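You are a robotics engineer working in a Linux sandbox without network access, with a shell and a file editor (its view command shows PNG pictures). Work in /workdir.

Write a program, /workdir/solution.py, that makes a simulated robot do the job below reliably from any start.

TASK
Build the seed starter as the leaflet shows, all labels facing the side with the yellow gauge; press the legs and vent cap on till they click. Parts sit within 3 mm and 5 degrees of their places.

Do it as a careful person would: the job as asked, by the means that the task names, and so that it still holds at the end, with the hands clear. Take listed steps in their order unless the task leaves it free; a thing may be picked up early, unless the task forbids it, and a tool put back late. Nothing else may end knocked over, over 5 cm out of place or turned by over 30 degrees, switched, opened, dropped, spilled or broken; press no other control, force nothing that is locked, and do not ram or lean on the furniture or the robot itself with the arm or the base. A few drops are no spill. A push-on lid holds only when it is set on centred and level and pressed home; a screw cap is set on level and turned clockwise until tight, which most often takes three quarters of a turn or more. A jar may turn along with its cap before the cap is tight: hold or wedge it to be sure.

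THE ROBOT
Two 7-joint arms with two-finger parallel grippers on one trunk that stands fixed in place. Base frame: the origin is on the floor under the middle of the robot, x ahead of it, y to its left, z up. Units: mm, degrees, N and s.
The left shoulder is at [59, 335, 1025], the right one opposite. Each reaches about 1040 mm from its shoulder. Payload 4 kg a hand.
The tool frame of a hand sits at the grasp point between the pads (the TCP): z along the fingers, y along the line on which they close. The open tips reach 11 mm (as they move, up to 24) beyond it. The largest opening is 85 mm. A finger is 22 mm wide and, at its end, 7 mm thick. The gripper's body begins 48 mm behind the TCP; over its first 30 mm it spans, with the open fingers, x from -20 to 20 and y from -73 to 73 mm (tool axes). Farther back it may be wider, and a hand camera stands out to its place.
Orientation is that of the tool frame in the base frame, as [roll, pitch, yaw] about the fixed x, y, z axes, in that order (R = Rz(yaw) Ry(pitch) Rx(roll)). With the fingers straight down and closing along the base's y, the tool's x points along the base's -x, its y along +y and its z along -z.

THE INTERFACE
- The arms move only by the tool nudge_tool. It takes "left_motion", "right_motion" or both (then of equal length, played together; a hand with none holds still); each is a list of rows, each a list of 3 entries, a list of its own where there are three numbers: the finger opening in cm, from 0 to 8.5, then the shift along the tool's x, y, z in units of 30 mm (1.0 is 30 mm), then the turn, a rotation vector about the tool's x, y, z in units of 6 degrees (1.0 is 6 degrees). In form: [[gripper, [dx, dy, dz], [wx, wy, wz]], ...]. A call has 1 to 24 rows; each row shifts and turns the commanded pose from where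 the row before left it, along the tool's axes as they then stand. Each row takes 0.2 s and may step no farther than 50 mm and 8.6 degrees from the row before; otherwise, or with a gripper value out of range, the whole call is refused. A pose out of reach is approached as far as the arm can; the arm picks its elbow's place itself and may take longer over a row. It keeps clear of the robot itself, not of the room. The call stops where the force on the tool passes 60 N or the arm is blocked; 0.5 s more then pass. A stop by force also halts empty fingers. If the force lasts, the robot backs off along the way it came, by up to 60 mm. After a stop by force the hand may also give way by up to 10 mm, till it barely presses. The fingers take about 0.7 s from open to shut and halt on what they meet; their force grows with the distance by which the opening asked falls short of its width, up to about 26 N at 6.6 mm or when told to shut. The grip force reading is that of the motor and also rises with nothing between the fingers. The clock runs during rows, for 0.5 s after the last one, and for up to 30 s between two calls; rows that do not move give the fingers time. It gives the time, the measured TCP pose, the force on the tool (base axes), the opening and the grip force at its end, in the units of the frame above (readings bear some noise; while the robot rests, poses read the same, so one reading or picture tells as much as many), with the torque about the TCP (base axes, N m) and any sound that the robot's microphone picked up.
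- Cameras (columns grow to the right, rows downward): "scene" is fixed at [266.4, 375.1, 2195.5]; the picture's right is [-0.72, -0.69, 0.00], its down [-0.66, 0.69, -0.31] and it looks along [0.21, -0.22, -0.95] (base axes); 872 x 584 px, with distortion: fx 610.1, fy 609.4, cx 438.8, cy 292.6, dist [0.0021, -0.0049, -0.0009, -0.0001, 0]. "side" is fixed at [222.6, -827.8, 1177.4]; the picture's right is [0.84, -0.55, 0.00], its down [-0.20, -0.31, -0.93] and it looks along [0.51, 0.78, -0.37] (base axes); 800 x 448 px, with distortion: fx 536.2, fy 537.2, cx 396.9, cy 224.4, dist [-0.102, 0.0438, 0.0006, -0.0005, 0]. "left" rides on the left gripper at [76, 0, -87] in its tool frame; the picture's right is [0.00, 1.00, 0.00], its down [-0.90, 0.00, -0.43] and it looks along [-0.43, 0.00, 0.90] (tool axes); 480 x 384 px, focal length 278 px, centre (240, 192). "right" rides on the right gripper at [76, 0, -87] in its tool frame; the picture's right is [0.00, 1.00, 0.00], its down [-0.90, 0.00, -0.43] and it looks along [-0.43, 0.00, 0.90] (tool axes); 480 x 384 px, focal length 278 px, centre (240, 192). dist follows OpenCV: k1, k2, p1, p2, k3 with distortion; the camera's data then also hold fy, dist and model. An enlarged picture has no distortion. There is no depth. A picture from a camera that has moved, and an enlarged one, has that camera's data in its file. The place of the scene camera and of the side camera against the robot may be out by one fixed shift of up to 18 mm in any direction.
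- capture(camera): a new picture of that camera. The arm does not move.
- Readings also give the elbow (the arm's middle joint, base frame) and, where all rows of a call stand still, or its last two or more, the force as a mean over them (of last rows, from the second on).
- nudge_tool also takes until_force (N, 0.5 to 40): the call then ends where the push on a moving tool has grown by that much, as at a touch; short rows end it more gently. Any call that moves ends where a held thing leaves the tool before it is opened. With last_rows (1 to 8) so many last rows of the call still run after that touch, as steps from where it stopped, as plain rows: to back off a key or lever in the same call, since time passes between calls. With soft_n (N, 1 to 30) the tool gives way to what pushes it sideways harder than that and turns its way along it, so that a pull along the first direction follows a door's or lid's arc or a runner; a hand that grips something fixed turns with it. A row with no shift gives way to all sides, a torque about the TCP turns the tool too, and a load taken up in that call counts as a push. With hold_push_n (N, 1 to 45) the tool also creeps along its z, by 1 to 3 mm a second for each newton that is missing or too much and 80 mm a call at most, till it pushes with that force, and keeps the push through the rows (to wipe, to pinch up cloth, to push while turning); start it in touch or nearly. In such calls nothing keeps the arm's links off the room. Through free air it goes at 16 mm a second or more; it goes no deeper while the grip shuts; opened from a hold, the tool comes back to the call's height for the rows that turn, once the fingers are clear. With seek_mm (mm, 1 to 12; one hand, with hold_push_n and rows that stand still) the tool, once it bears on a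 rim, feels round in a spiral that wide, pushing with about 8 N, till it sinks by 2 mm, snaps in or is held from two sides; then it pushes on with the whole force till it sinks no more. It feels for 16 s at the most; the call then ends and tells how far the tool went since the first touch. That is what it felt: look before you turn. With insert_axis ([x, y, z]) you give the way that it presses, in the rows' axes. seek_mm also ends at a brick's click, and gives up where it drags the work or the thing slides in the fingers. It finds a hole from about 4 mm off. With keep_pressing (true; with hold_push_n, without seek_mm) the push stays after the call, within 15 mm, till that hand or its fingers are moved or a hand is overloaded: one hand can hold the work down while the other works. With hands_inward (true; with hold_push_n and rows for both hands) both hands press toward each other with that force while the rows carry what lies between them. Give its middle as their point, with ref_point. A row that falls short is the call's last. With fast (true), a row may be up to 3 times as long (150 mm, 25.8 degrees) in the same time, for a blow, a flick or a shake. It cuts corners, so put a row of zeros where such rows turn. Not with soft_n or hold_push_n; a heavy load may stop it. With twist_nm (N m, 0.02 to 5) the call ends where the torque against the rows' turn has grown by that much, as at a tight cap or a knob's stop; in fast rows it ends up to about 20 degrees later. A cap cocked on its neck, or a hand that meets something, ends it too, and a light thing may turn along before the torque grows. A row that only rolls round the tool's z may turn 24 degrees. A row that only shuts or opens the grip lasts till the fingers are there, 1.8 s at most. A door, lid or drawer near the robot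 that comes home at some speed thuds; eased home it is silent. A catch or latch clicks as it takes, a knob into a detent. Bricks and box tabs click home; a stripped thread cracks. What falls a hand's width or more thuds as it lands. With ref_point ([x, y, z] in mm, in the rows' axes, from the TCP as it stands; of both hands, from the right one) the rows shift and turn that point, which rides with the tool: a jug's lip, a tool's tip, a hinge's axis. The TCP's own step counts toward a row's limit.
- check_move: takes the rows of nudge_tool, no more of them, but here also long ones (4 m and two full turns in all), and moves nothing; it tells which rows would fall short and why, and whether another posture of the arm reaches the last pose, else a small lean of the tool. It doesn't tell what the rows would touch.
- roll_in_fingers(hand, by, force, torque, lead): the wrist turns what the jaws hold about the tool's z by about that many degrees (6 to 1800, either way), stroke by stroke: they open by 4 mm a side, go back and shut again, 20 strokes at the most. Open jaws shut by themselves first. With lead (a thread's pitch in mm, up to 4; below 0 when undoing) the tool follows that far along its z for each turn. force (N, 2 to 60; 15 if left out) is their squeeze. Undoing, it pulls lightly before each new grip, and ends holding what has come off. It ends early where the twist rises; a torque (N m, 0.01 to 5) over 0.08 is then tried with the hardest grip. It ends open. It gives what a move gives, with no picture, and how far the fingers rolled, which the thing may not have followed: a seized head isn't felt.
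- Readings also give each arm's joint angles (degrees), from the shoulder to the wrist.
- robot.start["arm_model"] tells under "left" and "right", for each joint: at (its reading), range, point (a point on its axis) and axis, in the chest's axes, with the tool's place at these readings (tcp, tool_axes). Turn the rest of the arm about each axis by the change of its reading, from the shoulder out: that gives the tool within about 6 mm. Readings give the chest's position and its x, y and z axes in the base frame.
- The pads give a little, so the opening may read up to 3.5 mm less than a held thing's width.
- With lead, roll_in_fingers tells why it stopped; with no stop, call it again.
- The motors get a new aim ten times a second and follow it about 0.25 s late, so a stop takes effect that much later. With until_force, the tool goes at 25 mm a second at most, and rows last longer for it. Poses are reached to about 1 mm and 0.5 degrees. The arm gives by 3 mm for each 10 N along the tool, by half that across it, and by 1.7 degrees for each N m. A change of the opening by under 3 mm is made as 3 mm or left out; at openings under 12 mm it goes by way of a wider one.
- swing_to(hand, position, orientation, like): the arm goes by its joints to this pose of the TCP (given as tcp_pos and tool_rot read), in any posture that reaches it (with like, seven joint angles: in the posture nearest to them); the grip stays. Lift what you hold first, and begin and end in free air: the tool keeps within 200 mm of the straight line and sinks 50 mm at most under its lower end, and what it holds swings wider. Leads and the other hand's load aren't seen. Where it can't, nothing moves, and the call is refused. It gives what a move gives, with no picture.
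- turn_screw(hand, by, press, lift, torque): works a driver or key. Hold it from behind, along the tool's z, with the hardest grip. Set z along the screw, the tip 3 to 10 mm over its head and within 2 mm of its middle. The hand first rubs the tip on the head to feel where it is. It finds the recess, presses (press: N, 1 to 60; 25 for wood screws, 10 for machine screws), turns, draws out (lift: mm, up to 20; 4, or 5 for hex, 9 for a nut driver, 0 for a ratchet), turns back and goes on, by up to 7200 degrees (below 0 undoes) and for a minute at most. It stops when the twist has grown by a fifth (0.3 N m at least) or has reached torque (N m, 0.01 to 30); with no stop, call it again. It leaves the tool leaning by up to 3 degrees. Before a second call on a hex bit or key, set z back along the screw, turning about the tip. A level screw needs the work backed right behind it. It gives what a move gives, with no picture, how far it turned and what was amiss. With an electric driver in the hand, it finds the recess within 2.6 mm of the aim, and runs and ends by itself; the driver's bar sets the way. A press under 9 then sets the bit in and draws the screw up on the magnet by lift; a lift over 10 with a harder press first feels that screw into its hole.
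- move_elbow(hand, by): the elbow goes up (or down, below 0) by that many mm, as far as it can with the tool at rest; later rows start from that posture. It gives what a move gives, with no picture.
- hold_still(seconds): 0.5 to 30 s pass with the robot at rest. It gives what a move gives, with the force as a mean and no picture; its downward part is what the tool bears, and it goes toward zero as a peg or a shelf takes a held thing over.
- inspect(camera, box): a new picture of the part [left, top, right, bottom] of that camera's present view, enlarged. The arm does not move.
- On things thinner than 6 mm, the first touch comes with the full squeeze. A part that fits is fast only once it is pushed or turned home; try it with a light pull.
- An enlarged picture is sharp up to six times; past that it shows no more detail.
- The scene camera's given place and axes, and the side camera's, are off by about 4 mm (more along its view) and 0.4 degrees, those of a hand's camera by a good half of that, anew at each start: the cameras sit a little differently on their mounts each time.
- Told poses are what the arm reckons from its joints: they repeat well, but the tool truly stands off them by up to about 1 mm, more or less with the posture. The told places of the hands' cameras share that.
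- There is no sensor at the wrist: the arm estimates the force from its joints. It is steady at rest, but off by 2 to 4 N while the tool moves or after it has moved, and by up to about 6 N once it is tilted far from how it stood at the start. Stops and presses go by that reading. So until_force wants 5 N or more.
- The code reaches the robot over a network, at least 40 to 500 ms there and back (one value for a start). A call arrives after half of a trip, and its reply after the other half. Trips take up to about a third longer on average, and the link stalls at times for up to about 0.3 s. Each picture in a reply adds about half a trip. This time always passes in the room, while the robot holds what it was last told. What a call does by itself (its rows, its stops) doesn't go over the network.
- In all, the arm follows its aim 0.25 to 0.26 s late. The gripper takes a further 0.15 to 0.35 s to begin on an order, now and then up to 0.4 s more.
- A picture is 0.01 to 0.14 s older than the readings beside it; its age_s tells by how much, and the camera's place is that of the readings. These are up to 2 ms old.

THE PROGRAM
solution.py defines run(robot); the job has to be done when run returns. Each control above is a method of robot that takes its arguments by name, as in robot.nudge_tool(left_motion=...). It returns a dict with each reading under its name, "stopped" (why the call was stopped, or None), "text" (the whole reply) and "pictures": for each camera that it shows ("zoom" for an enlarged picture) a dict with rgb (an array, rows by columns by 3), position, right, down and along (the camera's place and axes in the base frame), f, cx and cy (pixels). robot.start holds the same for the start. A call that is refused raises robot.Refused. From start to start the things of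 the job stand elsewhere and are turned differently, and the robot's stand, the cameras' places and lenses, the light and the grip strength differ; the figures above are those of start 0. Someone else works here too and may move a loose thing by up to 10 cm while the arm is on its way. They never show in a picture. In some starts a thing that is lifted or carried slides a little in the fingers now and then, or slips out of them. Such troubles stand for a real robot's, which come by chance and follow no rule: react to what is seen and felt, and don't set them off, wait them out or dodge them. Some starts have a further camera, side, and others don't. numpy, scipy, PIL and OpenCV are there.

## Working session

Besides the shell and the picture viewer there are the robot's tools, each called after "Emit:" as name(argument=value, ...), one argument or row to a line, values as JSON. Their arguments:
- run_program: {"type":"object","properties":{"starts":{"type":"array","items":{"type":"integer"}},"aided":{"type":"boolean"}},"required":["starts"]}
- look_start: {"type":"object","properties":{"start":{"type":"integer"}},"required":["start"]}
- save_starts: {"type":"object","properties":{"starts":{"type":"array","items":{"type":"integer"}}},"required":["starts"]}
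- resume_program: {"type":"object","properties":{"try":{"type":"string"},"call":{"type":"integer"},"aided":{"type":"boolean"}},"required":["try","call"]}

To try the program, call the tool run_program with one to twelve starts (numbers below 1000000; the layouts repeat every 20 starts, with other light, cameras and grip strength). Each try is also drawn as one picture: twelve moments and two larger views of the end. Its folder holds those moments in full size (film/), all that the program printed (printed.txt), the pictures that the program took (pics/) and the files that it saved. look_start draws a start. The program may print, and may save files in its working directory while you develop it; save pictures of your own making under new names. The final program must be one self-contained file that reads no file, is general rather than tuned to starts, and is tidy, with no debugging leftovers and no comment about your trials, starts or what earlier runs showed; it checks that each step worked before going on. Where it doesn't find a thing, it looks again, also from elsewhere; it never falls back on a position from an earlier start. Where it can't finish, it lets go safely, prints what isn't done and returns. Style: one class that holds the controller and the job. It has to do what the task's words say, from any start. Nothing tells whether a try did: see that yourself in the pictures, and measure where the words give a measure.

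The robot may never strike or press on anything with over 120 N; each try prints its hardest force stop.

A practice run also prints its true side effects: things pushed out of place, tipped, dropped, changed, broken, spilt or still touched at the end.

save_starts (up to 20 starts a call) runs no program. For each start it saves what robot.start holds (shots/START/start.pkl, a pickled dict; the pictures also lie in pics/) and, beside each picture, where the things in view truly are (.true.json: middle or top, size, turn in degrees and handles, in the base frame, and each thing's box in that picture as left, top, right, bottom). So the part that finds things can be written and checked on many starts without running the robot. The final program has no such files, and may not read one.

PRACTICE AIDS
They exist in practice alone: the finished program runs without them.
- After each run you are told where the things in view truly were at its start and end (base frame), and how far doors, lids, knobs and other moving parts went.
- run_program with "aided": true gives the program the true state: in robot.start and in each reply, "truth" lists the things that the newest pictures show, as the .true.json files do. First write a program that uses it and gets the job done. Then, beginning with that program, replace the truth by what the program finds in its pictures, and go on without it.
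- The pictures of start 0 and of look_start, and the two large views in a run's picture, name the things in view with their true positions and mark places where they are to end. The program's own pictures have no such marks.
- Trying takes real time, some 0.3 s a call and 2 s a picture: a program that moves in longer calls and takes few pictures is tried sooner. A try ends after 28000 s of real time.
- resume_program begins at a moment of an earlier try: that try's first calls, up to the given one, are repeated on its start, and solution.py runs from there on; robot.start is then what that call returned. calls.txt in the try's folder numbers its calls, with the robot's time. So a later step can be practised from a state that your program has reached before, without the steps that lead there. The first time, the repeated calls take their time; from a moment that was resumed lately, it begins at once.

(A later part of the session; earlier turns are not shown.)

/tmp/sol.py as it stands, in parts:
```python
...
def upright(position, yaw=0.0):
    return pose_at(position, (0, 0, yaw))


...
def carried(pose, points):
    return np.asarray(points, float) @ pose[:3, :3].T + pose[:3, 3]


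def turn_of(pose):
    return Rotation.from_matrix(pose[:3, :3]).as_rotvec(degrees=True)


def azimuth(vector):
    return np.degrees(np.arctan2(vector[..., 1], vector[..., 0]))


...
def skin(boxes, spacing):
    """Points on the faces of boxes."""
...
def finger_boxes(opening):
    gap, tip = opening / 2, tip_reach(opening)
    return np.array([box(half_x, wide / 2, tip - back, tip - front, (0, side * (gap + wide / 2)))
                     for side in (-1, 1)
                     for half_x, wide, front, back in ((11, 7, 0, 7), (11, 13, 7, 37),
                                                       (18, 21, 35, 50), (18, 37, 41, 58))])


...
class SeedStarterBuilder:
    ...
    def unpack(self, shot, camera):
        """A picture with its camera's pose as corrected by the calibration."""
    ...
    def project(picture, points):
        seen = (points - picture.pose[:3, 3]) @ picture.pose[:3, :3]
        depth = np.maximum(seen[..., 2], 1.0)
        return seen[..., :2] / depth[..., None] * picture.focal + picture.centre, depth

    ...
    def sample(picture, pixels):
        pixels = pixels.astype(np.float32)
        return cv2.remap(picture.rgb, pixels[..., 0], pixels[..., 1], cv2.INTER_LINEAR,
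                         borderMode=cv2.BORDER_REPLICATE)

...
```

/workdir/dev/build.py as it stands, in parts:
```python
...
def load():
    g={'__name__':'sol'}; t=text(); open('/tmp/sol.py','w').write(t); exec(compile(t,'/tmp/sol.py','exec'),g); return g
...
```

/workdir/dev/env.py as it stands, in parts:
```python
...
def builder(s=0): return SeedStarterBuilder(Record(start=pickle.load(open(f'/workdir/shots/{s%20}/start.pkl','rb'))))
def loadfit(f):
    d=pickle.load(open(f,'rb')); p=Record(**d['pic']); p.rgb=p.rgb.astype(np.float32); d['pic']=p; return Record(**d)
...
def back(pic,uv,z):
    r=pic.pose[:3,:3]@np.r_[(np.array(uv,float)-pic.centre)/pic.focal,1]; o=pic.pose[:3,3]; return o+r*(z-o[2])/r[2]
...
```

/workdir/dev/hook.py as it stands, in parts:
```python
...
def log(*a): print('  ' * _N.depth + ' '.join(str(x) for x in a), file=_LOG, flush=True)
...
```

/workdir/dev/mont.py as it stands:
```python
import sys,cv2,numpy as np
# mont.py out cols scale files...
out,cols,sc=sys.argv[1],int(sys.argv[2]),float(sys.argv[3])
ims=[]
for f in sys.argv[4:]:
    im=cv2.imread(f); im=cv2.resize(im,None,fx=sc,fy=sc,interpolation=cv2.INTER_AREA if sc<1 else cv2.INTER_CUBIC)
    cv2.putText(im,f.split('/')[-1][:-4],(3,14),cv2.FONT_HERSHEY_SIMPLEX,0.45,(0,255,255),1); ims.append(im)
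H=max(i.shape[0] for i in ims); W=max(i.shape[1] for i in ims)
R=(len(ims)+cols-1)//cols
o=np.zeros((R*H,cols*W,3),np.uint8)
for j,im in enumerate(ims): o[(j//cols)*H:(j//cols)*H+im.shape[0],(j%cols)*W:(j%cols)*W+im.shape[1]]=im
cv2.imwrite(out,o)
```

```bash
cd /workdir && sed -n 305,362p runs/015_start2/log.txt | cut -c1-150;  sed -n 1095,1126p runs/015_start2/log.txt | cut -c1-170
```

```text
  < lower_load 0.51
  > check_seat left pot[481.4 177.1 744.9 | yaw 0.3 tilt 0.5] pot[479.3 180.5 744.5 | yaw 0.5 tilt 0.0] @303 t=716
    f117 pot 0.96 [481.6 177.3 745.5 | yaw 0.3 tilt 0.7] d [ 0.3 -0.2  0.9] [ 0.6 -0.3  0.1]
  < check_seat True
> install pot[479.8 120.5 744.5 | yaw 0.5 tilt 0.0] @305 t=718
  > pick pot[477.6 609.7 740.3 | yaw 16.7 tilt 0.3] plan(left cost 1.0 lean 0 w 50 play 16 drop 0) ([481.3 117.1 744.5 | yaw 0.2 tilt 0.0],[481.3 117.
    f118 pot 0.94 [484.6 613.9 739.0 | yaw 16.4 tilt 0.4] d [ 7.   4.  -1.3] [ 0.3  0.2 -0.4]
    > feel_down left [485.1 613.8 808.2 | yaw 106.4 tilt 179.6] @311 t=730
    < feel_down -0.06
      miss before [ 0.28 -0.72] after [-0.12  0.58] rot [-0.   -0.09 -0.07] F [-0.6 -0.1  1.1] w 66.0
      held w 49.6 F [-0.6  0.   1. ]
  < pick plan(left cost 1.0 lean 0 w 50 play 16 drop 0)
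  > lower_load left pot[479.8 120.5 744.5 | yaw 0.5 tilt 0.0] [0.0 0.0 0.0 | yaw 180.0 tilt 0.0] 0 @314 t=735
    > check_load left @317 t=746
      f119 pot 0.83 [444.9 117.3 822.2 | yaw -179.3 tilt 0.1] d [ 0.3 -1.6  1.3] [ 0.1 -0.2  0.4]
      f120 pot 0.83 [444.9 117.2 822.2 | yaw -179.3 tilt 0.1] d [ 0.3 -1.6  1.4] [ 0.1 -0.2  0.4]
      f121 pot 0.84 [444.9 117.2 822.3 | yaw -179.3 tilt 0.1] d [ 0.3 -1.6  1.4] [ 0.1 -0.2  0.4]
    f122 deck 0.85 [518.0 119.6 784.8 | yaw 0.1 tilt 0.3] d [0.6 2.4 0.3] [-0.1 -0.2 -0.1]
    > feel_down left [483.6 119.3 807.8 | yaw -90.3 tilt 179.8] 2.50 @320 t=749
    < feel_down 4.98
      miss before [-0.45 -0.13] after [0.15 0.57] rot [-0.15 -0.04  0.06] F [-1.3  0.8  1. ] w 49.6
  < lower_load -0.02
  > check_seat left pot[482.1 120.0 744.6 | yaw -179.8 tilt 0.2] pot[479.8 120.5 744.5 | yaw 0.5 tilt 0.0] @323 t=758
    f123 pot 0.83 [483.2 120.2 745.0 | yaw -179.9 tilt 0.4] d [1.1 0.6 0.5] [ 0.1 -0.4 -0. ]
    f124 pot 0.83 [483.4 120.3 745.0 | yaw -179.9 tilt 0.6] d [1.2 0.6 0.5] [ 0.1 -0.6 -0.1]
  < check_seat True
> install pot[480.3 60.5 744.5 | yaw 0.5 tilt 0.0] @326 t=760
  FAIL finding a pot that can be taken
  > recover @326 t=760
  > survey @326 t=760
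      tray [515.8 120.8 740.5 | yaw 0.5 tilt 0.0] mid [515.8 120.8 755. ] fixed 0
      deck [517.9 119.7 784.5 | yaw 0.1 tilt 0.0] mid [517.9 119.7 791. ] fixed 0.76
      dome [666.0 514.7 740.5 | yaw 117.8 tilt 0.0] mid [666.  514.7 795. ] loose 0.35
      block [363.4 -178.1 740.8 | yaw 0.6 tilt 0.6] mid [ 363.4 -178.1  748. ] loose 0.83
      rack [446.9 -163.2 737.8 | yaw -5.1 tilt 1.3] mid [ 447.1 -163.5  752.8] loose 0.87
      pot [552.0 120.7 744.5 | yaw 0.6 tilt 0.0] mid [552.  120.7 775. ] fixed 0.69
      pot [555.1 58.8 744.5 | yaw 0.4 tilt 0.0] mid [555.1  58.8 775. ] fixed 0.66
      pot [481.2 176.6 744.5 | yaw 0.4 tilt 0.0] mid [481.2 176.6 775. ] fixed 0.65
      pot [553.6 181.0 744.5 | yaw 0.6 tilt 0.0] mid [553.6 181.  775. ] fixed 0.59
      pot [482.8 120.2 744.5 | yaw 0.1 tilt 0.0] mid [482.8 120.2 775. ] fixed 0.58
      cap [366.6 91.1 740.1 | yaw -0.3 tilt 0.1] mid [366.6  91.1 748.1] loose 0.99
      leg [565.0 221.8 744.5 | yaw 0.5 tilt 0.0] mid [565.  221.8 769.5] fixed 0.9
      leg [566.1 17.5 744.5 | yaw 0.5 tilt 0.0] mid [566.1  17.5 769.5] fixed 0.87
      leg [464.4 222.2 744.5 | yaw 0.5 tilt 0.0] mid [464.4 222.2 769.5] fixed 0.86
      leg [467.3 18.8 744.5 | yaw 0.5 tilt 0.0] mid [467.3  18.8 769.5] fixed 0.84
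      blue label [437.9 -260.5 743.5 | yaw -3.3 tilt 1.1] mid [ 438.2 -261.1  783.5] loose 0
      yellow label [440.1 -222.5 744.1 | yaw -3.3 tilt 1.1] mid [ 440.5 -223.2  784.1] loose 0
      red label [442.3 -184.6 744.7 | yaw -3.3 tilt 1.1] mid [ 442.7 -185.3  784.7] loose 0
      blue label [444.5 -146.7 745.3 | yaw -3.3 tilt 1.1] mid [ 444.9 -147.3  785.3] loose 0
      red label [446.7 -108.7 745.9 | yaw -3.3 tilt 1.1] mid [ 447.1 -109.4  785.9] loose 0
      yellow label [449.0 -70.8 746.5 | yaw -3.3 tilt 1.1] mid [449.3 -71.5 786.5] loose 0
      peg [564.7 17.3 740.5 | yaw 0.5 tilt 0.0] mid [564.7  17.3 746.5] fixed 0
      peg [564.5 221.4 740.5 | yaw 0.5 tilt 0.0] mid [564.5 221.4 746.5] fixed 0
      peg [466.9 18.4 740.5 | yaw 0.5 tilt 0.0] mid [466.9  18.4 746.5] fixed 0
      peg [464.6 221.8 740.5 | yaw 0.5 tilt 0.0] mid [464.6 221.8 746.5] fixed 0
  FAIL finding a pot that can be taken
  > recover @335 t=766
  > survey @335 t=766
        > feel_down left [516.6 117.2 904.3 | yaw -105.4 tilt 177.3] 1.20 @847 t=1648
        < feel_down 4.92
          miss before [-0.24 -0.1 ] after [ 0.46 -1.1 ] rot [ 0.4   0.08 -0.33] F [-0.3 -0.3  0.9] w 28.8
      < lower_load -0.08
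  > survey @850 t=1654
      tray [515.8 120.8 740.5 | yaw 0.5 tilt 0.0] mid [515.8 120.8 755. ] fixed 0
      deck [518.7 116.1 784.5 | yaw 0.3 tilt 0.0] mid [518.7 116.1 791. ] fixed 0.76
      dome [519.5 116.9 796.8 | yaw 180.0 tilt 2.4] mid [517.5 117.9 851.2] loose 0.35
      block [363.4 -178.1 740.8 | yaw 0.6 tilt 0.6] mid [ 363.4 -178.1  748. ] loose 0.83
      rack [440.8 -166.0 735.8 | yaw -3.5 tilt 1.6] mid [ 441.  -165.7  750.8] loose 0.87
      pot [554.2 120.0 744.5 | yaw 0.4 tilt 0.0] mid [554.2 120.  775. ] fixed 0.69
      pot [554.1 58.9 744.5 | yaw 0.6 tilt 0.0] mid [554.1  58.9 775. ] fixed 0.66
      pot [482.6 178.7 744.5 | yaw 0.6 tilt 0.0] mid [482.6 178.7 775. ] fixed 0.65
      pot [554.8 180.3 744.5 | yaw 0.5 tilt 0.0] mid [554.8 180.3 775. ] fixed 0.59
      pot [483.2 119.9 744.5 | yaw 0.2 tilt 0.0] mid [483.2 119.9 775. ] fixed 0.58
      cap [366.6 91.1 740.1 | yaw -0.3 tilt 0.1] mid [366.6  91.1 748.1] loose 0.99
      leg [565.0 221.8 744.5 | yaw 0.5 tilt 0.0] mid [565.  221.8 769.5] fixed 0.9
      leg [566.1 17.5 744.5 | yaw 0.5 tilt 0.0] mid [566.1  17.5 769.5] fixed 0.87
      leg [464.4 222.2 744.5 | yaw 0.5 tilt 0.0] mid [464.4 222.2 769.5] fixed 0.86
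      leg [467.3 18.8 744.5 | yaw 0.5 tilt 0.0] mid [467.3  18.8 769.5] fixed 0.84
      blue label [435.1 -260.7 744.2 | yaw -3.5 tilt 1.6] mid [ 435.7 -259.7  784.2] loose 0
      yellow label [482.3 117.8 772.5 | yaw 2.5 tilt 0.0] mid [482.3 117.8 812.5] fixed 0
      red label [482.7 177.6 772.5 | yaw 1.6 tilt 0.0] mid [482.7 177.6 812.5] fixed 0
      blue label [553.0 59.0 772.5 | yaw 1.6 tilt 0.0] mid [553.   59.  812.5] fixed 0
      red label [554.8 178.4 772.5 | yaw 1.2 tilt 0.0] mid [554.8 178.4 812.5] fixed 0
      yellow label [554.7 119.6 772.5 | yaw 1.6 tilt 0.0] mid [554.7 119.6 812.5] fixed 0
      peg [564.7 17.3 740.5 | yaw 0.5 tilt 0.0] mid [564.7  17.3 746.5] fixed 0
      peg [564.5 221.4 740.5 | yaw 0.5 tilt 0.0] mid [564.5 221.4 746.5] fixed 0
      peg [466.9 18.4 740.5 | yaw 0.5 tilt 0.0] mid [466.9  18.4 746.5] fixed 0
      peg [464.6 221.8 740.5 | yaw 0.5 tilt 0.0] mid [464.6 221.8 746.5] fixed 0
GAVE UP dome fitting the dome in
SKIP (no base) cap
```

```bash
cd /workdir && sed -n 20,50p runs/015_start2/log.txt | cut -c1-150; grep -n "install dome" runs/015_start2/log.txt; awk '/install dome/{f=1} f{print; n++} n>62{exit}' runs/015_start2/log.txt | cut -c1-170; ls runs/015_start2/pics | sed -n 1,60p | tr '\n' ' '; ls runs/015_start2/pics | grep -E "^33[0-9]"
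```

```text
  f019 tray 0.99 [513.9 124.0 742.0 | yaw 0.0 tilt 0.3] d [-2.1  2.8  2. ] [-0.  -0.3  0. ]
  f020 tray 0.99 [513.8 123.9 742.3 | yaw 0.1 tilt 0.3] d [-0.2 -0.1  0.3] [ 0.1 -0.1  0.1]
  > touch_floor right [468.8 73.9 770.9 | yaw 0.0 tilt 180.0] @33 t=93
    > feel_down right [468.8 73.9 756.9 | yaw 0.0 tilt 180.0] 1.00 @35 t=102
    < feel_down 10.25
      miss before [0.28 0.46] after [-0.82  0.16] rot [-0.2  0.  -0.1] F [-0.5  0.1  0.5] w 0.0
  < touch_floor 740.53
> survey @40 t=116
    tray [515.8 120.8 740.5 | yaw 0.5 tilt 0.0] mid [515.8 120.8 755. ] fixed 0
    deck [582.2 -193.5 742.8 | yaw 2.4 tilt 0.6] mid [ 582.2 -193.6  749.3] loose 0.76
    dome [666.0 514.7 740.5 | yaw 117.8 tilt 0.0] mid [666.  514.7 795. ] loose 0.35
    block [366.4 -178.0 740.7 | yaw 0.3 tilt 0.4] mid [ 366.4 -178.   747.9] loose 0.83
    rack [448.2 -160.8 740.0 | yaw 175.8 tilt 1.0] mid [ 448.4 -161.   755. ] loose 0.87
    pot [338.2 251.3 740.1 | yaw 10.7 tilt 0.4] mid [338.  251.2 770.6] loose 0.69
    pot [430.5 465.3 739.8 | yaw 43.1 tilt 0.5] mid [430.7 465.3 770.3] loose 0.66
    pot [349.2 477.1 740.0 | yaw 10.7 tilt 0.4] mid [349.  477.1 770.5] loose 0.65
    pot [454.7 341.6 739.8 | yaw 162.9 tilt 0.7] mid [455.1 341.8 770.3] loose 0.59
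    pot [477.6 609.7 740.3 | yaw 16.7 tilt 0.3] mid [477.7 609.8 770.8] loose 0.58
    cap [368.8 87.9 740.5 | yaw -0.6 tilt 0.0] mid [368.8  87.9 748.5] loose 0.99
    leg [286.8 86.9 748.5 | yaw -16.3 tilt 90.0] mid [310.8  79.9 748.5] loose 0.9
    leg [342.2 36.7 748.5 | yaw -76.5 tilt 90.1] mid [348.1  12.3 748.5] loose 0.87
    leg [493.2 -371.4 748.5 | yaw -175.2 tilt 90.0] mid [ 468.3 -373.5  748.5] loose 0.86
    leg [313.9 -205.2 748.5 | yaw 64.5 tilt 89.9] mid [ 324.7 -182.7  748.5] loose 0.84
> read_rack @47 t=116
  NOTE left hand out of reach, approached as far as the arm can: row 6 (row 6: the arm would meet the robot's body; short by 10.0 mm and 1.0 degrees)
  f021 rack 0.63 [443.4 -165.5 739.0 | yaw 176.7 tilt 1.1] d [-4.9 -4.8 -1. ] [ 0.  -0.   0.8]
  f022 red label 0.04 [437.7 -260.8 743.4 | yaw -3.4 tilt 0.9] d [-0.6 -0.3 -0. ] [ 0.  -0.5 -0.1]
  f023 yellow label 0.03 [437.6 -260.9 743.5 | yaw -3.4 tilt 1.0] d [-0.5 -0.5 -0. ] [-0.  -0.3 -0.1]
  f024 blue label 1.00 [438.9 -260.6 743.8 | yaw -2.7 tilt 3.8] d [ 3.2 -0.3  0.3] [0.2 3.1 0.6]
  f025 red label 0.54 [440.6 -222.5 744.4 | yaw -3.2 tilt 3.7] d [2.6 0.1 0.2] [-0.   3.   0.1]
  f026 yellow label 1.00 [441.0 -222.6 744.4 | yaw -3.1 tilt 3.8] d [ 3.1 -0.1  0.3] [0.1 3.1 0.2]
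630:> install dome[515.8 120.8 790.0 | yaw 0.5 tilt 0.0] @484 t=1007
> install dome[515.8 120.8 790.0 | yaw 0.5 tilt 0.0] @484 t=1007
  > pick dome[666.0 514.7 740.5 | yaw 117.8 tilt 0.0] plan(left cost 0.0 lean 0 w 30 play 16 drop 0) ([517.9 119.7 790.0 | yaw 0.1 tilt 0.0],[517.9 119.7 790.0 | yaw -179
    f166 dome 0.68 [669.3 502.2 740.3 | yaw 117.8 tilt 0.3] d [  3.  -12.5  -0.2] [ 0.  -0.3 -0. ]
    > feel_down left [668.7 502.2 852.3 | yaw -62.2 tilt 179.7] @490 t=1018
    < feel_down -0.56
      miss before [-0.07  0.14] after [-0.17 -0.56] rot [0.   0.06 0.2 ] F [-1.1  0.8  0.4] w 46.4
      held w 30.0 F [-1.6  0.6  4.8]
  < pick plan(left cost 0.0 lean 0 w 30 play 16 drop 0)
  > lower_load left dome[515.8 120.8 790.0 | yaw 0.5 tilt 0.0] [0.0 0.0 0.0 | yaw 180.0 tilt 0.0] 0 @493 t=1024
    > check_load left @496 t=1032
      f167 dome 0.65 [517.6 117.5 868.3 | yaw -179.7 tilt 0.5] d [-0.8 -1.8  0.7] [-0.  -0.2 -0. ]
      f168 dome 0.52 [530.6 118.0 869.1 | yaw -179.5 tilt 8.5] d [-1.3 -1.1  0.5] [-0.2 -8.2  0.1]
      f169 dome 0.52 [530.6 118.1 869.2 | yaw -179.6 tilt 8.5] d [-1.2 -1.1  0.6] [-0.2 -8.2  0.1]
    f170 deck 0.29 [518.6 117.9 784.5 | yaw 0.3 tilt 0.0] d [ 0.7 -1.8  0. ] [-0.   0.   0.2]
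    > feel_down left [519.9 119.6 896.5 | yaw 0.4 tilt 179.8] 2.50 @499 t=1034
    < feel_down 13.43
      miss before [-0.69 -1.09] after [-0.19  0.01] rot [ 0.16 -0.16 -0.06] F [-0.3  1.6  2. ] w 30.0
    > check_load left @503 t=1044
      f171 dome 0.69 [519.2 82.8 866.8 | yaw -179.6 tilt 0.3] d [ 0.5 -0.1 -0.8] [0.1 0.  0.1]
      f172 dome 0.70 [519.3 82.9 866.7 | yaw -179.7 tilt 0.2] d [ 0.5 -0.1 -0.9] [ 0.1 -0.1  0.1]
      f173 dome 0.68 [532.3 82.7 866.5 | yaw -179.8 tilt 8.4] d [-0.7 -0.2 -2. ] [ 0.  -8.6 -0.1]
    f174 deck 0.28 [518.7 116.1 784.5 | yaw 0.3 tilt 0.0] d [ 0.1 -1.8  0. ] [ 0.  0. -0.]
    > feel_down left [519.5 118.0 897.3 | yaw 0.3 tilt 179.9] 2.50 @506 t=1047
    < feel_down 8.76
      miss before [0.2  1.17] after [ 0.2  -0.43] rot [-0.08 -0.12  0.05] F [0.2 0.4 1.9] w 30.0
  < lower_load 3.76
  > check_seat left dome[519.2 115.4 793.8 | yaw -179.6 tilt 0.1] dome[515.8 120.8 790.0 | yaw 0.5 tilt 0.0] @510 t=1057
    f175 dome 0.86 [524.1 117.0 794.6 | yaw 180.0 tilt 3.2] d [2.3 0.5 4.5] [ 0.4 -3.2 -0.3]
    f176 dome 0.86 [524.1 117.0 794.8 | yaw 179.9 tilt 3.2] d [2.4 0.5 4.7] [ 0.5 -3.2 -0.4]
  < check_seat False
  > pick dome[524.1 117.0 794.6 | yaw 180.0 tilt 3.2] plan(left cost 0.0 lean 0 w 30 play 16 drop 0) ([518.7 116.1 790.0 | yaw 0.3 tilt 0.0],[518.7 116.1 790.0 | yaw -179
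    f177 dome 0.90 [525.1 120.1 794.5 | yaw 179.8 tilt 2.9] d [ 1.3  3.6 -0.1] [-0.4  0.3 -0.2]
    > feel_down left [519.5 120.2 906.3 | yaw -105.1 tilt 177.1] @517 t=1069
    < feel_down -0.16
      miss before [0.08 0.1 ] after [-0.52 -0.  ] rot [-0.12  0.02  0.33] F [-0.5  0.4  1. ] w 46.0
      held w 28.8 F [-2.   0.4  2.7]
  < pick plan(left cost 0.0 lean 0 w 30 play 16 drop 0)
  > lower_load left dome[515.8 120.8 790.0 | yaw 0.5 tilt 0.0] [0.0 0.0 0.0 | yaw 180.0 tilt 0.0] 0 @520 t=1075
    > check_load left @521 t=1077
      f178 dome 0.81 [474.3 91.3 867.7 | yaw -179.6 tilt 1.0] d [-0.5 -1.6  0.3] [-0.5 -0.6  0.1]
      f179 dome 0.81 [474.2 91.3 867.6 | yaw -179.6 tilt 1.0] d [-0.5 -1.6  0.2] [-0.5 -0.7  0.1]
      f180 dome 0.81 [474.2 91.3 867.6 | yaw -179.6 tilt 1.0] d [-0.6 -1.6  0.2] [-0.5 -0.7  0.1]
    f181 deck 0.00 [518.7 116.8 784.5 | yaw 0.3 tilt 0.0] d [-0.1  0.7  0. ] [-0.  0. -0.]
    > feel_down left [519.8 114.6 896.8 | yaw -104.7 tilt 179.2] 2.50 @525 t=1080
    < feel_down 9.98
      miss before [0.31 0.09] after [0.61 0.89] rot [ 0.12  0.05 -0.06] F [-0.8 -0.6  0.8] w 28.8
    > check_load left @529 t=1091
      f182 dome 0.73 [509.2 78.6 867.9 | yaw -179.7 tilt 1.8] d [-0.1  0.2  0.4] [ 0.4 -2.   0.1]
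      f183 dome 0.75 [509.1 78.1 867.8 | yaw -179.5 tilt 2.1] d [-0.2  0.2  0.3] [ 0.4 -2.3  0.3]
      f184 dome 0.73 [509.1 78.2 867.8 | yaw -179.5 tilt 2.1] d [-0.2  0.2  0.3] [ 0.4 -2.3  0.2]
    f185 deck 0.02 [519.4 115.9 784.5 | yaw 0.2 tilt 0.0] d [ 0.6 -0.2  0. ] [ 0.  -0.  -0.1]
    > feel_down left [519.6 114.0 896.4 | yaw -104.8 tilt 177.4] 2.50 @532 t=1094
    < feel_down 10.92
      miss before [ 0.3  -0.12] after [0.3  0.28] rot [-0.34 -0.29  0.01] F [-0.6  1.6  0.7] w 28.8
    > check_load left @536 t=1104
      f186 dome 0.77 [508.4 78.9 866.8 | yaw -179.4 tilt 1.9] d [ 0.2 -0.4 -0.6] [-0.  -1.9  0.3]
      f187 dome 0.75 [508.2 78.6 866.7 | yaw -179.4 tilt 2.1] d [ 0.1 -0.4 -0.7] [-0.1 -2.2  0.3]
      f188 dome 0.74 [508.2 78.4 866.7 | yaw -179.3 tilt 2.2] d [ 0.1 -0.4 -0.7] [-0.1 -2.3  0.3]
    f189 deck 0.05 [519.4 118.2 784.6 | yaw 0.3 tilt 0.0] d [0.6 2.1 0. ] [-0. -0. -0.]
    > feel_down left [521.3 113.5 896.9 | yaw -105.1 tilt 175.5] 2.50 @539 t=1106
    < feel_down 12.65
      miss before [-0.47 -0.37] after [ 0.83 -1.37] rot [-0.36  0.12  0.08] F [-0.5  0.4  0.9] w 28.8
    > check_load left @543 t=1117
000_left.json 000_left.png 000_right.json 000_right.png 000_scene.json 000_scene.png 000_side.json 000_side.png 007_scene.json 007_scene.png 012_left.json 012_left.png 015_left.json 015_left.png 017_left.json 017_left.png 021_left.json 021_left.png 024_left.json 024_left.png 032_right.json 032_right.png 035_right.json 035_right.png 038_right.json 038_right.png 042_right.json 042_right.png 045_right.json 045_right.png 055_zoom.json 055_zoom.png 056_scene.json 056_scene.png 057_zoom.json 057_zoom.png 058_zoom.json 058_zoom.png 059_zoom.json 059_zoom.png 060_zoom.json 060_zoom.png 061_zoom.json 061_zoom.png 062_zoom.json 062_zoom.png 068_zoom.json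 068_zoom.png 076_zoom.json 076_zoom.png 102_zoom.json 102_zoom.png 103_zoom.json 103_zoom.png 112_zoom.json 112_zoom.png 121_zoom.json 121_zoom.png 145_zoom.json 145_zoom.png 331_zoom.json
331_zoom.png
333_zoom.json
333_zoom.png
```

```bash
cd /workdir/runs/015_start2 && python ../../dev/mont.py /tmp/m.png 3 0.55 pics/056_scene.png pics/05[789]_zoom.png pics/06[012]_zoom.png && python ../../dev/mont.py /tmp/m2.png 3 1 f167.jpg f170.jpg f171.jpg f174.jpg f175.jpg f177.jpg
```

```text
(no output)
```

View /tmp/m.png

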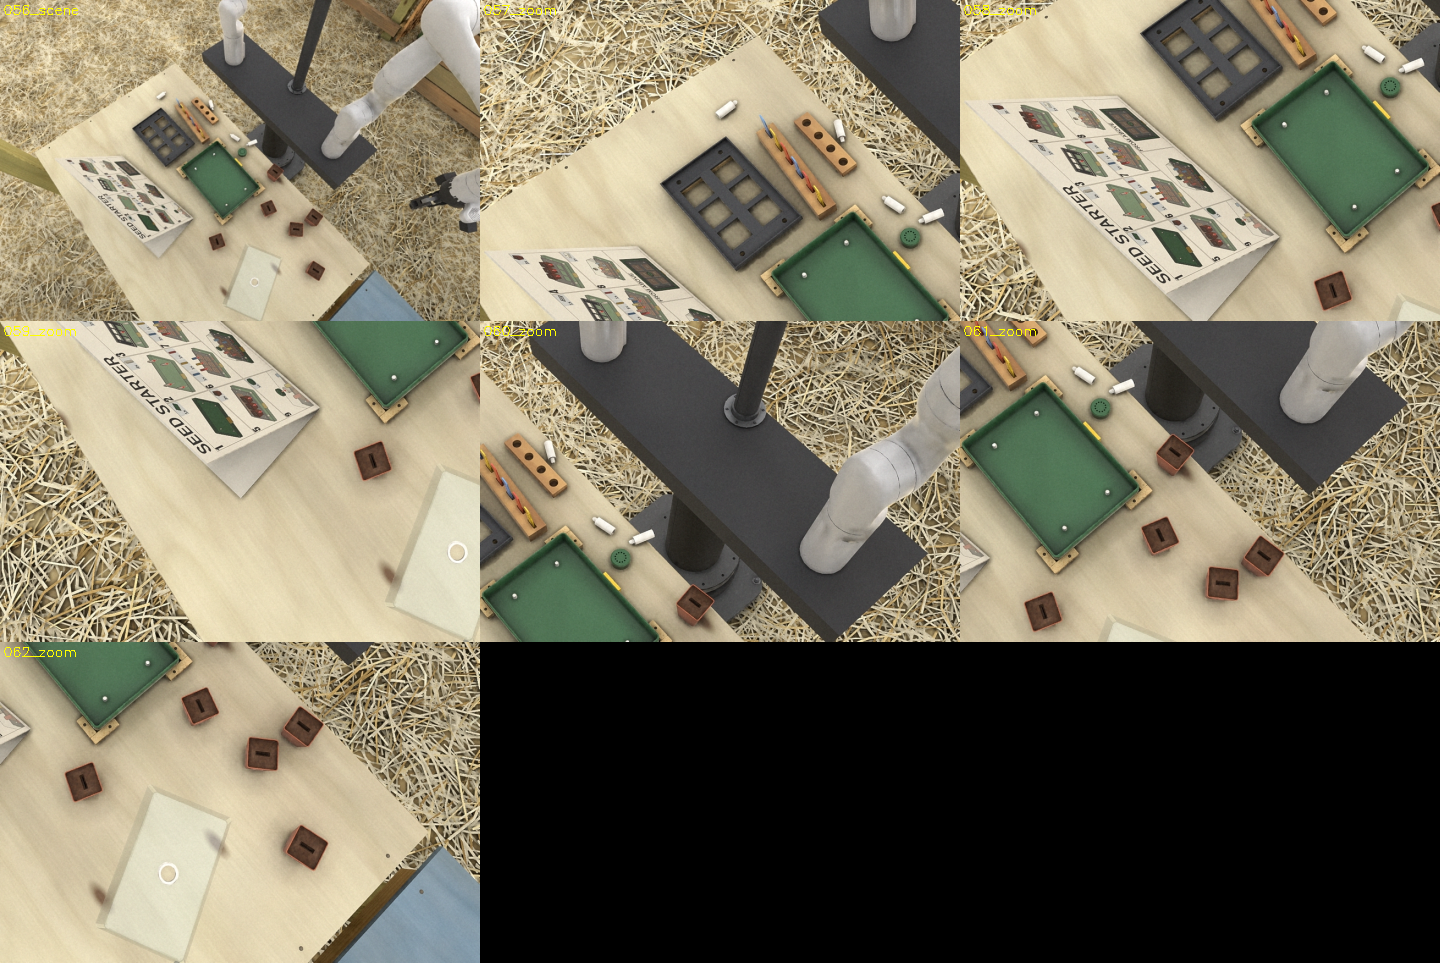

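View /tmp/m2.png

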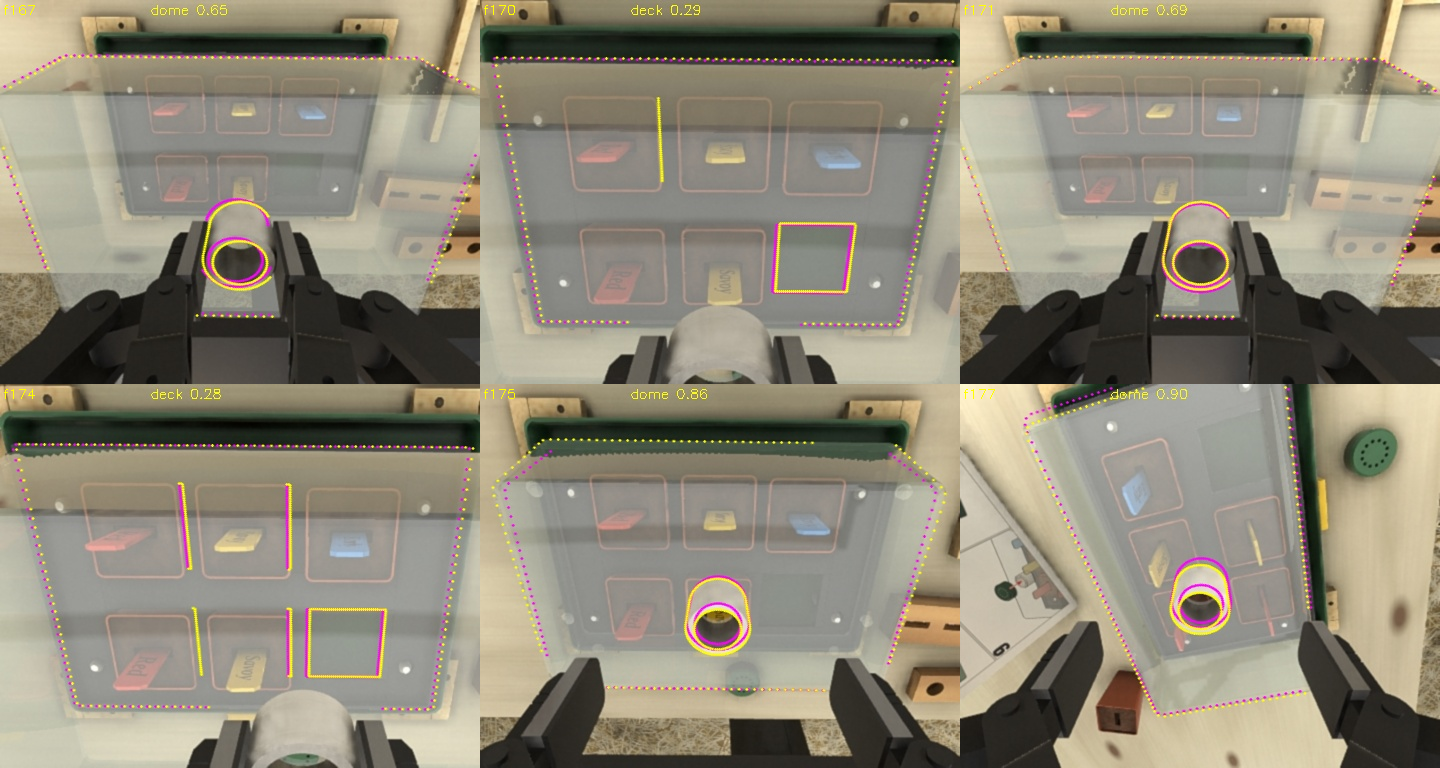

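```bash
cd /workdir/runs/015_start0 && grep -A1 "> read_rack" log.txt | grep rack | grep -v read_ | awk '{print $1}' | tr '\n' ' '; python - <<'E'
import pickle,cv2,re,numpy as np
L=open('log.txt').read().split('\n')
fs=[L[i+1].split()[0] for i,l in enumerate(L) if '> read_rack' in l and L[i+1].strip().startswith('f')]
ims=[]
for f in [fs[k] for k in (2,4,12,17,-8,-1)]:
    ims.append(pickle.load(open(f+'.pkl','rb'))['pic']['rgb'][:,:,::-1])
cv2.imwrite('/tmp/m.png',np.vstack([np.hstack(ims[:3]),np.hstack(ims[3:])]))
E
```

```text
f021 f171 f198 f225 f246 f267 f294 f321 f348 f375 f399 f426 f445 f472 f499 f526 f545 f564 f591 f618 f645 f672 f696 f715 f734 f753 f780 f807 f834 f861 f880 f899 f918 f937 f956 f975 f994 
```

View /tmp/m.png

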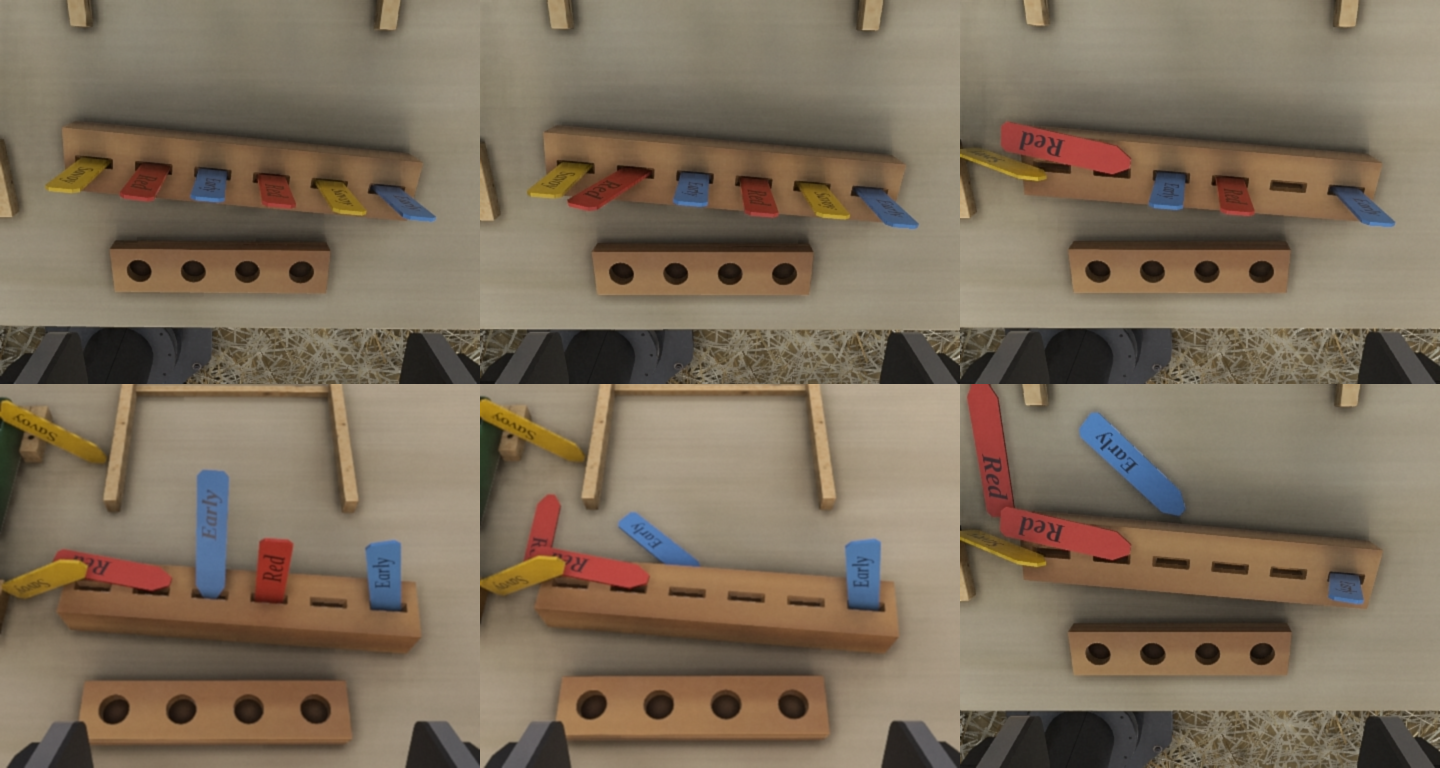

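```bash
cd /workdir && cat > /tmp/t.py <<'E'
import sys; sys.path.insert(0,'dev')
from env import *
b=builder(0)
d=loadfit('runs/015_start0/f994.pkl'); pic=d.pic
fr=upright((688,-253,742),-43)
g=np.stack(np.meshgrid(np.arange(-50,50,.125),np.arange(-15,15,.125),[0]),-1)[:,:,0]
px,_=b.project(pic,carried(fr,g)); im=b.sample(pic,px)
m=(im[...,2]-im[...,0])>25
m=cv2.morphologyEx(m.astype(np.uint8),cv2.MORPH_OPEN,np.ones((5,5)))
c=max(cv2.findContours(m,cv2.RETR_EXTERNAL,cv2.CHAIN_APPROX_NONE)[0],key=len)
print(cv2.approxPolyDP(cv2.convexHull(c),4,True)[:,0]*.125-(50,15))
import re
for s in range(4):
    st=pickle.load(open(sorted(glob.glob(f'runs/015_start{s}/state*.pkl'))[0],'rb'))
    print(s,'table %.1f'%st['table'],{k:(v[:3,3].round(1),turn_of(v).round(2)) for k,v in st['camera_error'].items() if k!='scene'},st['bias'])
    L=open(f'runs/015_start{s}/log.txt').read().split('\n'); o=[]
    for i,l in enumerate(L):
        if '> check_load' in l and 'label' not in L[i+1] and 'FAIL' not in L[i+1]:
            v=[float(x) for x in re.findall(r'-?\d+\.\d*',L[i+1].split(' d ')[1])]
            o.append('%s %s %s'%(l.split()[2][0],L[i+1].split()[1],' '.join('%.1f'%x for x in v)))
    print('   ',' | '.join(o[:16]))
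E
python /tmp/t.py
```

```text
[[ 10.88 -15.  ]
 [ 11.12  14.88]
 [ -7.75  14.88]
 [ -7.88 -15.  ]]
0 table 742.1 {'left': (array([-7.5, -4. ,  2.3]), array([-0.23,  1.09,  0.39])), 'right': (array([-0. ,  3.1,  2.1]), array([ 0.82, -0.58,  0.17]))} {'left': array([-1.2 ,  0.31,  0.32]), 'right': array([-0.36, -0.73, -0.78])}
    l leg -1.6 0.3 0.5 -0.1 0.1 -0.5 | r leg 0.8 0.1 -0.3 0.2 -0.6 -0.0 | r leg -2.1 -0.9 -0.4 0.2 0.0 0.1 | r leg -0.1 0.1 0.5 -0.3 1.2 0.0 | r leg -2.4 -0.4 -0.4 0.0 -0.1 0.1 | r leg 0.5 -0.1 -1.5 -0.9 0.7 -0.0 | r leg 0.3 -0.3 -0.6 0.1 -0.0 0.0 | r leg 0.9 0.1 0.5 -0.1 0.4 0.0 | r deck -1.5 -0.8 -4.0 0.2 4.0 0.5 | l deck -0.4 1.0 1.3 0.5 -0.9 0.1 | l pot -0.0 2.3 1.1 -0.2 -0.3 -0.2 | l pot 0.0 0.6 2.4 -0.1 0.1 -0.1 | l pot 1.6 0.1 0.6 -0.2 -0.1 -0.2 | l pot -1.1 0.5 0.8 -0.2 0.2 -0.1 | l pot -0.2 -0.2 0.3 -0.4 1.3 -0.3 | l pot -0.0 -0.1 -0.3 0.0 1.1 0.2
1 table 740.6 {'left': (array([0.3, 1. , 1.4]), array([-0.19,  0.3 ,  0.02])), 'right': (array([ 1.2,  1.8, -2.2]), array([ 0.57, -0.23, -0.15]))} {'left': array([-1.57, -0.31,  0.55]), 'right': array([-0.05, -0.66, -0.53])}
    r leg -2.8 -0.2 0.1 0.1 -0.1 0.0 | l leg -0.6 0.3 -0.8 -0.2 -0.1 -0.0 | l leg -0.3 0.3 -0.5 -0.0 0.5 -0.0 | l leg 0.3 0.2 -0.4 -0.3 0.3 -0.0 | r deck -1.7 -0.3 -0.7 -0.5 0.6 -0.0 | r deck -0.7 -0.5 -1.6 -0.7 2.0 0.2 | l pot 0.4 -0.0 1.2 -0.2 -0.5 0.2 | r pot 0.4 -0.3 1.4 -0.3 -0.0 -0.1 | r pot -0.3 -0.5 1.6 0.1 -0.6 -0.2 | l pot 0.1 0.1 0.9 -0.1 0.3 -0.2 | l pot 0.9 0.4 1.2 -0.0 0.0 -0.1 | l pot -0.1 0.5 1.4 0.2 0.3 -0.1 | l dome 0.3 0.0 -0.4 -0.3 -0.2 0.1 | r dome 0.1 -0.5 0.2 -0.1 -0.8 0.9 | r dome 0.2 0.3 -0.1 0.6 -1.1 0.1 | r cap -1.6 -0.2 -0.3 0.0 0.2 0.0
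2 table 740.5 {'left': (array([2.2, 1.6, 4.4]), array([ 0.22, -0.49, -0.59])), 'right': (array([-0.9, -1.8,  2.1]), array([-0.65, -0.03, -0.4 ]))} {'left': array([1.26, 0.18, 0.91]), 'right': array([-0.  ,  0.8 , -0.48])}
    l leg -2.1 -0.8 1.2 -0.7 0.6 0.0 | l leg -1.1 -1.4 -0.1 0.6 2.7 0.1 | r leg 3.0 -0.9 -1.6 0.2 1.3 -0.1 | l leg -0.8 -0.5 -0.1 -1.9 1.9 -0.0 | r deck 0.9 -1.3 -0.3 -0.5 0.3 0.2 | r deck 0.5 0.4 -0.1 -0.4 1.0 0.1 | r deck -0.1 -0.1 0.1 -0.2 1.1 -0.2 | l pot 0.2 -1.8 1.9 -0.0 -0.5 0.6 | r pot 1.6 -1.0 1.6 0.5 0.2 0.3 | l pot -0.4 -1.8 0.6 -0.0 -0.1 0.6 | l pot 0.0 -1.4 0.8 0.7 0.1 0.4 | l pot 0.3 -1.6 1.3 0.1 -0.2 0.4 | l dome -0.8 -1.8 0.7 -0.0 -0.2 -0.0 | l dome 0.5 -0.1 -0.8 0.1 0.0 0.1 | l dome -0.5 -1.6 0.3 -0.5 -0.6 0.1 | l dome -0.1 0.2 0.4 0.4 -2.0 0.1
3 table 740.8 {'left': (array([-0.2, -0.8,  1.5]), array([ 0.16,  0.06, -0.22])), 'right': (array([-1.9,  0.4, -0.1]), array([ 0.27,  0.19, -0.08]))} {'left': array([-0.97, -0.76,  0.56]), 'right': array([ 0.41, -0.44, -0.44])}
    l leg -0.2 -1.2 0.3 -0.0 0.0 -0.0 | l leg -0.2 0.0 -0.0 0.5 -0.2 0.0 | l leg 0.7 0.1 -0.9 0.1 0.4 0.0 | r leg 0.3 0.4 -0.7 0.0 0.6 1.6 | r leg -0.4 -1.0 1.9 0.3 -0.4 -0.8 | l leg -0.2 -0.3 -0.5 0.3 -0.6 0.0 | r deck -0.2 0.2 -0.7 0.2 0.2 -0.1 | l pot 0.6 -0.5 1.7 -0.4 -0.2 0.2 | l pot -0.2 0.3 1.6 0.5 -0.0 -0.1 | l pot 0.8 -0.1 2.0 0.1 0.2 -0.1 | l pot 0.6 -0.2 1.6 -0.1 0.2 0.1 | l pot 0.2 0.1 1.2 0.4 0.0 0.0 | l pot 0.2 -0.2 1.3 -0.0 0.2 0.3 | l pot 0.6 -0.0 1.3 -0.0 -0.1 0.4 | l dome 0.4 -0.2 0.6 -0.1 -0.2 1.0 | l dome -0.1 -0.2 0.1 -0.0 0.1 0.2
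```

```bash
cd /workdir && cat > /tmp/t.py <<'E'
import sys; sys.path.insert(0,'dev')
from env import *
ims=[]
for s,h in ((2,'left'),(0,'left'),(5,'right')):
    b=builder(s); pic=b.unpack(pickle.load(open(f'data/s{s}/tray_{h}.pkl','rb')),h)
    im=cv2.resize(np.ascontiguousarray((255*(pic.rgb[:,:,::-1].clip(0,255)/255)**.6).astype(np.uint8)),None,fx=3,fy=3,interpolation=cv2.INTER_CUBIC)
    for bx in finger_boxes(85.3)[[0,1,4,5]]:
        px=b.project(pic,carried(pic.tool,skin([bx],500)))[0]
        for u in px: cv2.circle(im,tuple(((u+.5)*3-.5).round().astype(int)),2,(0,255,255),-1)
    ims.append(im[560:880])
cv2.imwrite('/tmp/m.png',np.vstack(ims))
b=builder(0)
d=loadfit('runs/015_start0/f994.pkl'); pic=d.pic
o=[back(pic,u,742) for u in ((126,34),(220,127))]; print(o)
fr=upright((o[0]+o[1])/2,azimuth(o[0]-o[1]))
g=np.stack(np.meshgrid(np.arange(-50,50,.125),np.arange(-15,15,.125),[0]),-1)[:,:,0]
px,_=b.project(pic,carried(fr,g)); im=b.sample(pic,px)
m=(im[...,2]-im[...,0])>25
m=cv2.morphologyEx(m.astype(np.uint8),cv2.MORPH_OPEN,np.ones((5,5)))
c=max(cv2.findContours(m,cv2.RETR_EXTERNAL,cv2.CHAIN_APPROX_NONE)[0],key=len)
print((cv2.approxPolyDP(cv2.convexHull(c),3,True)[:,0]*.125-(50,15)).tolist())
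E
python /tmp/t.py
```

```text
[array([ 717.56, -226.44,  742.  ]), array([ 661.52, -282.71,  742.  ])]
[[-41.125, -2.25], [-39.5, -4.375], [-30.5, -9.375], [35.625, -7.875], [37.5, -7.0], [39.75, -4.0], [39.625, 7.0], [38.75, 8.75], [36.75, 10.5], [32.75, 11.0], [-30.125, 9.125], [-32.5, 8.375], [-40.625, 2.875], [-41.125, 1.625]]
```

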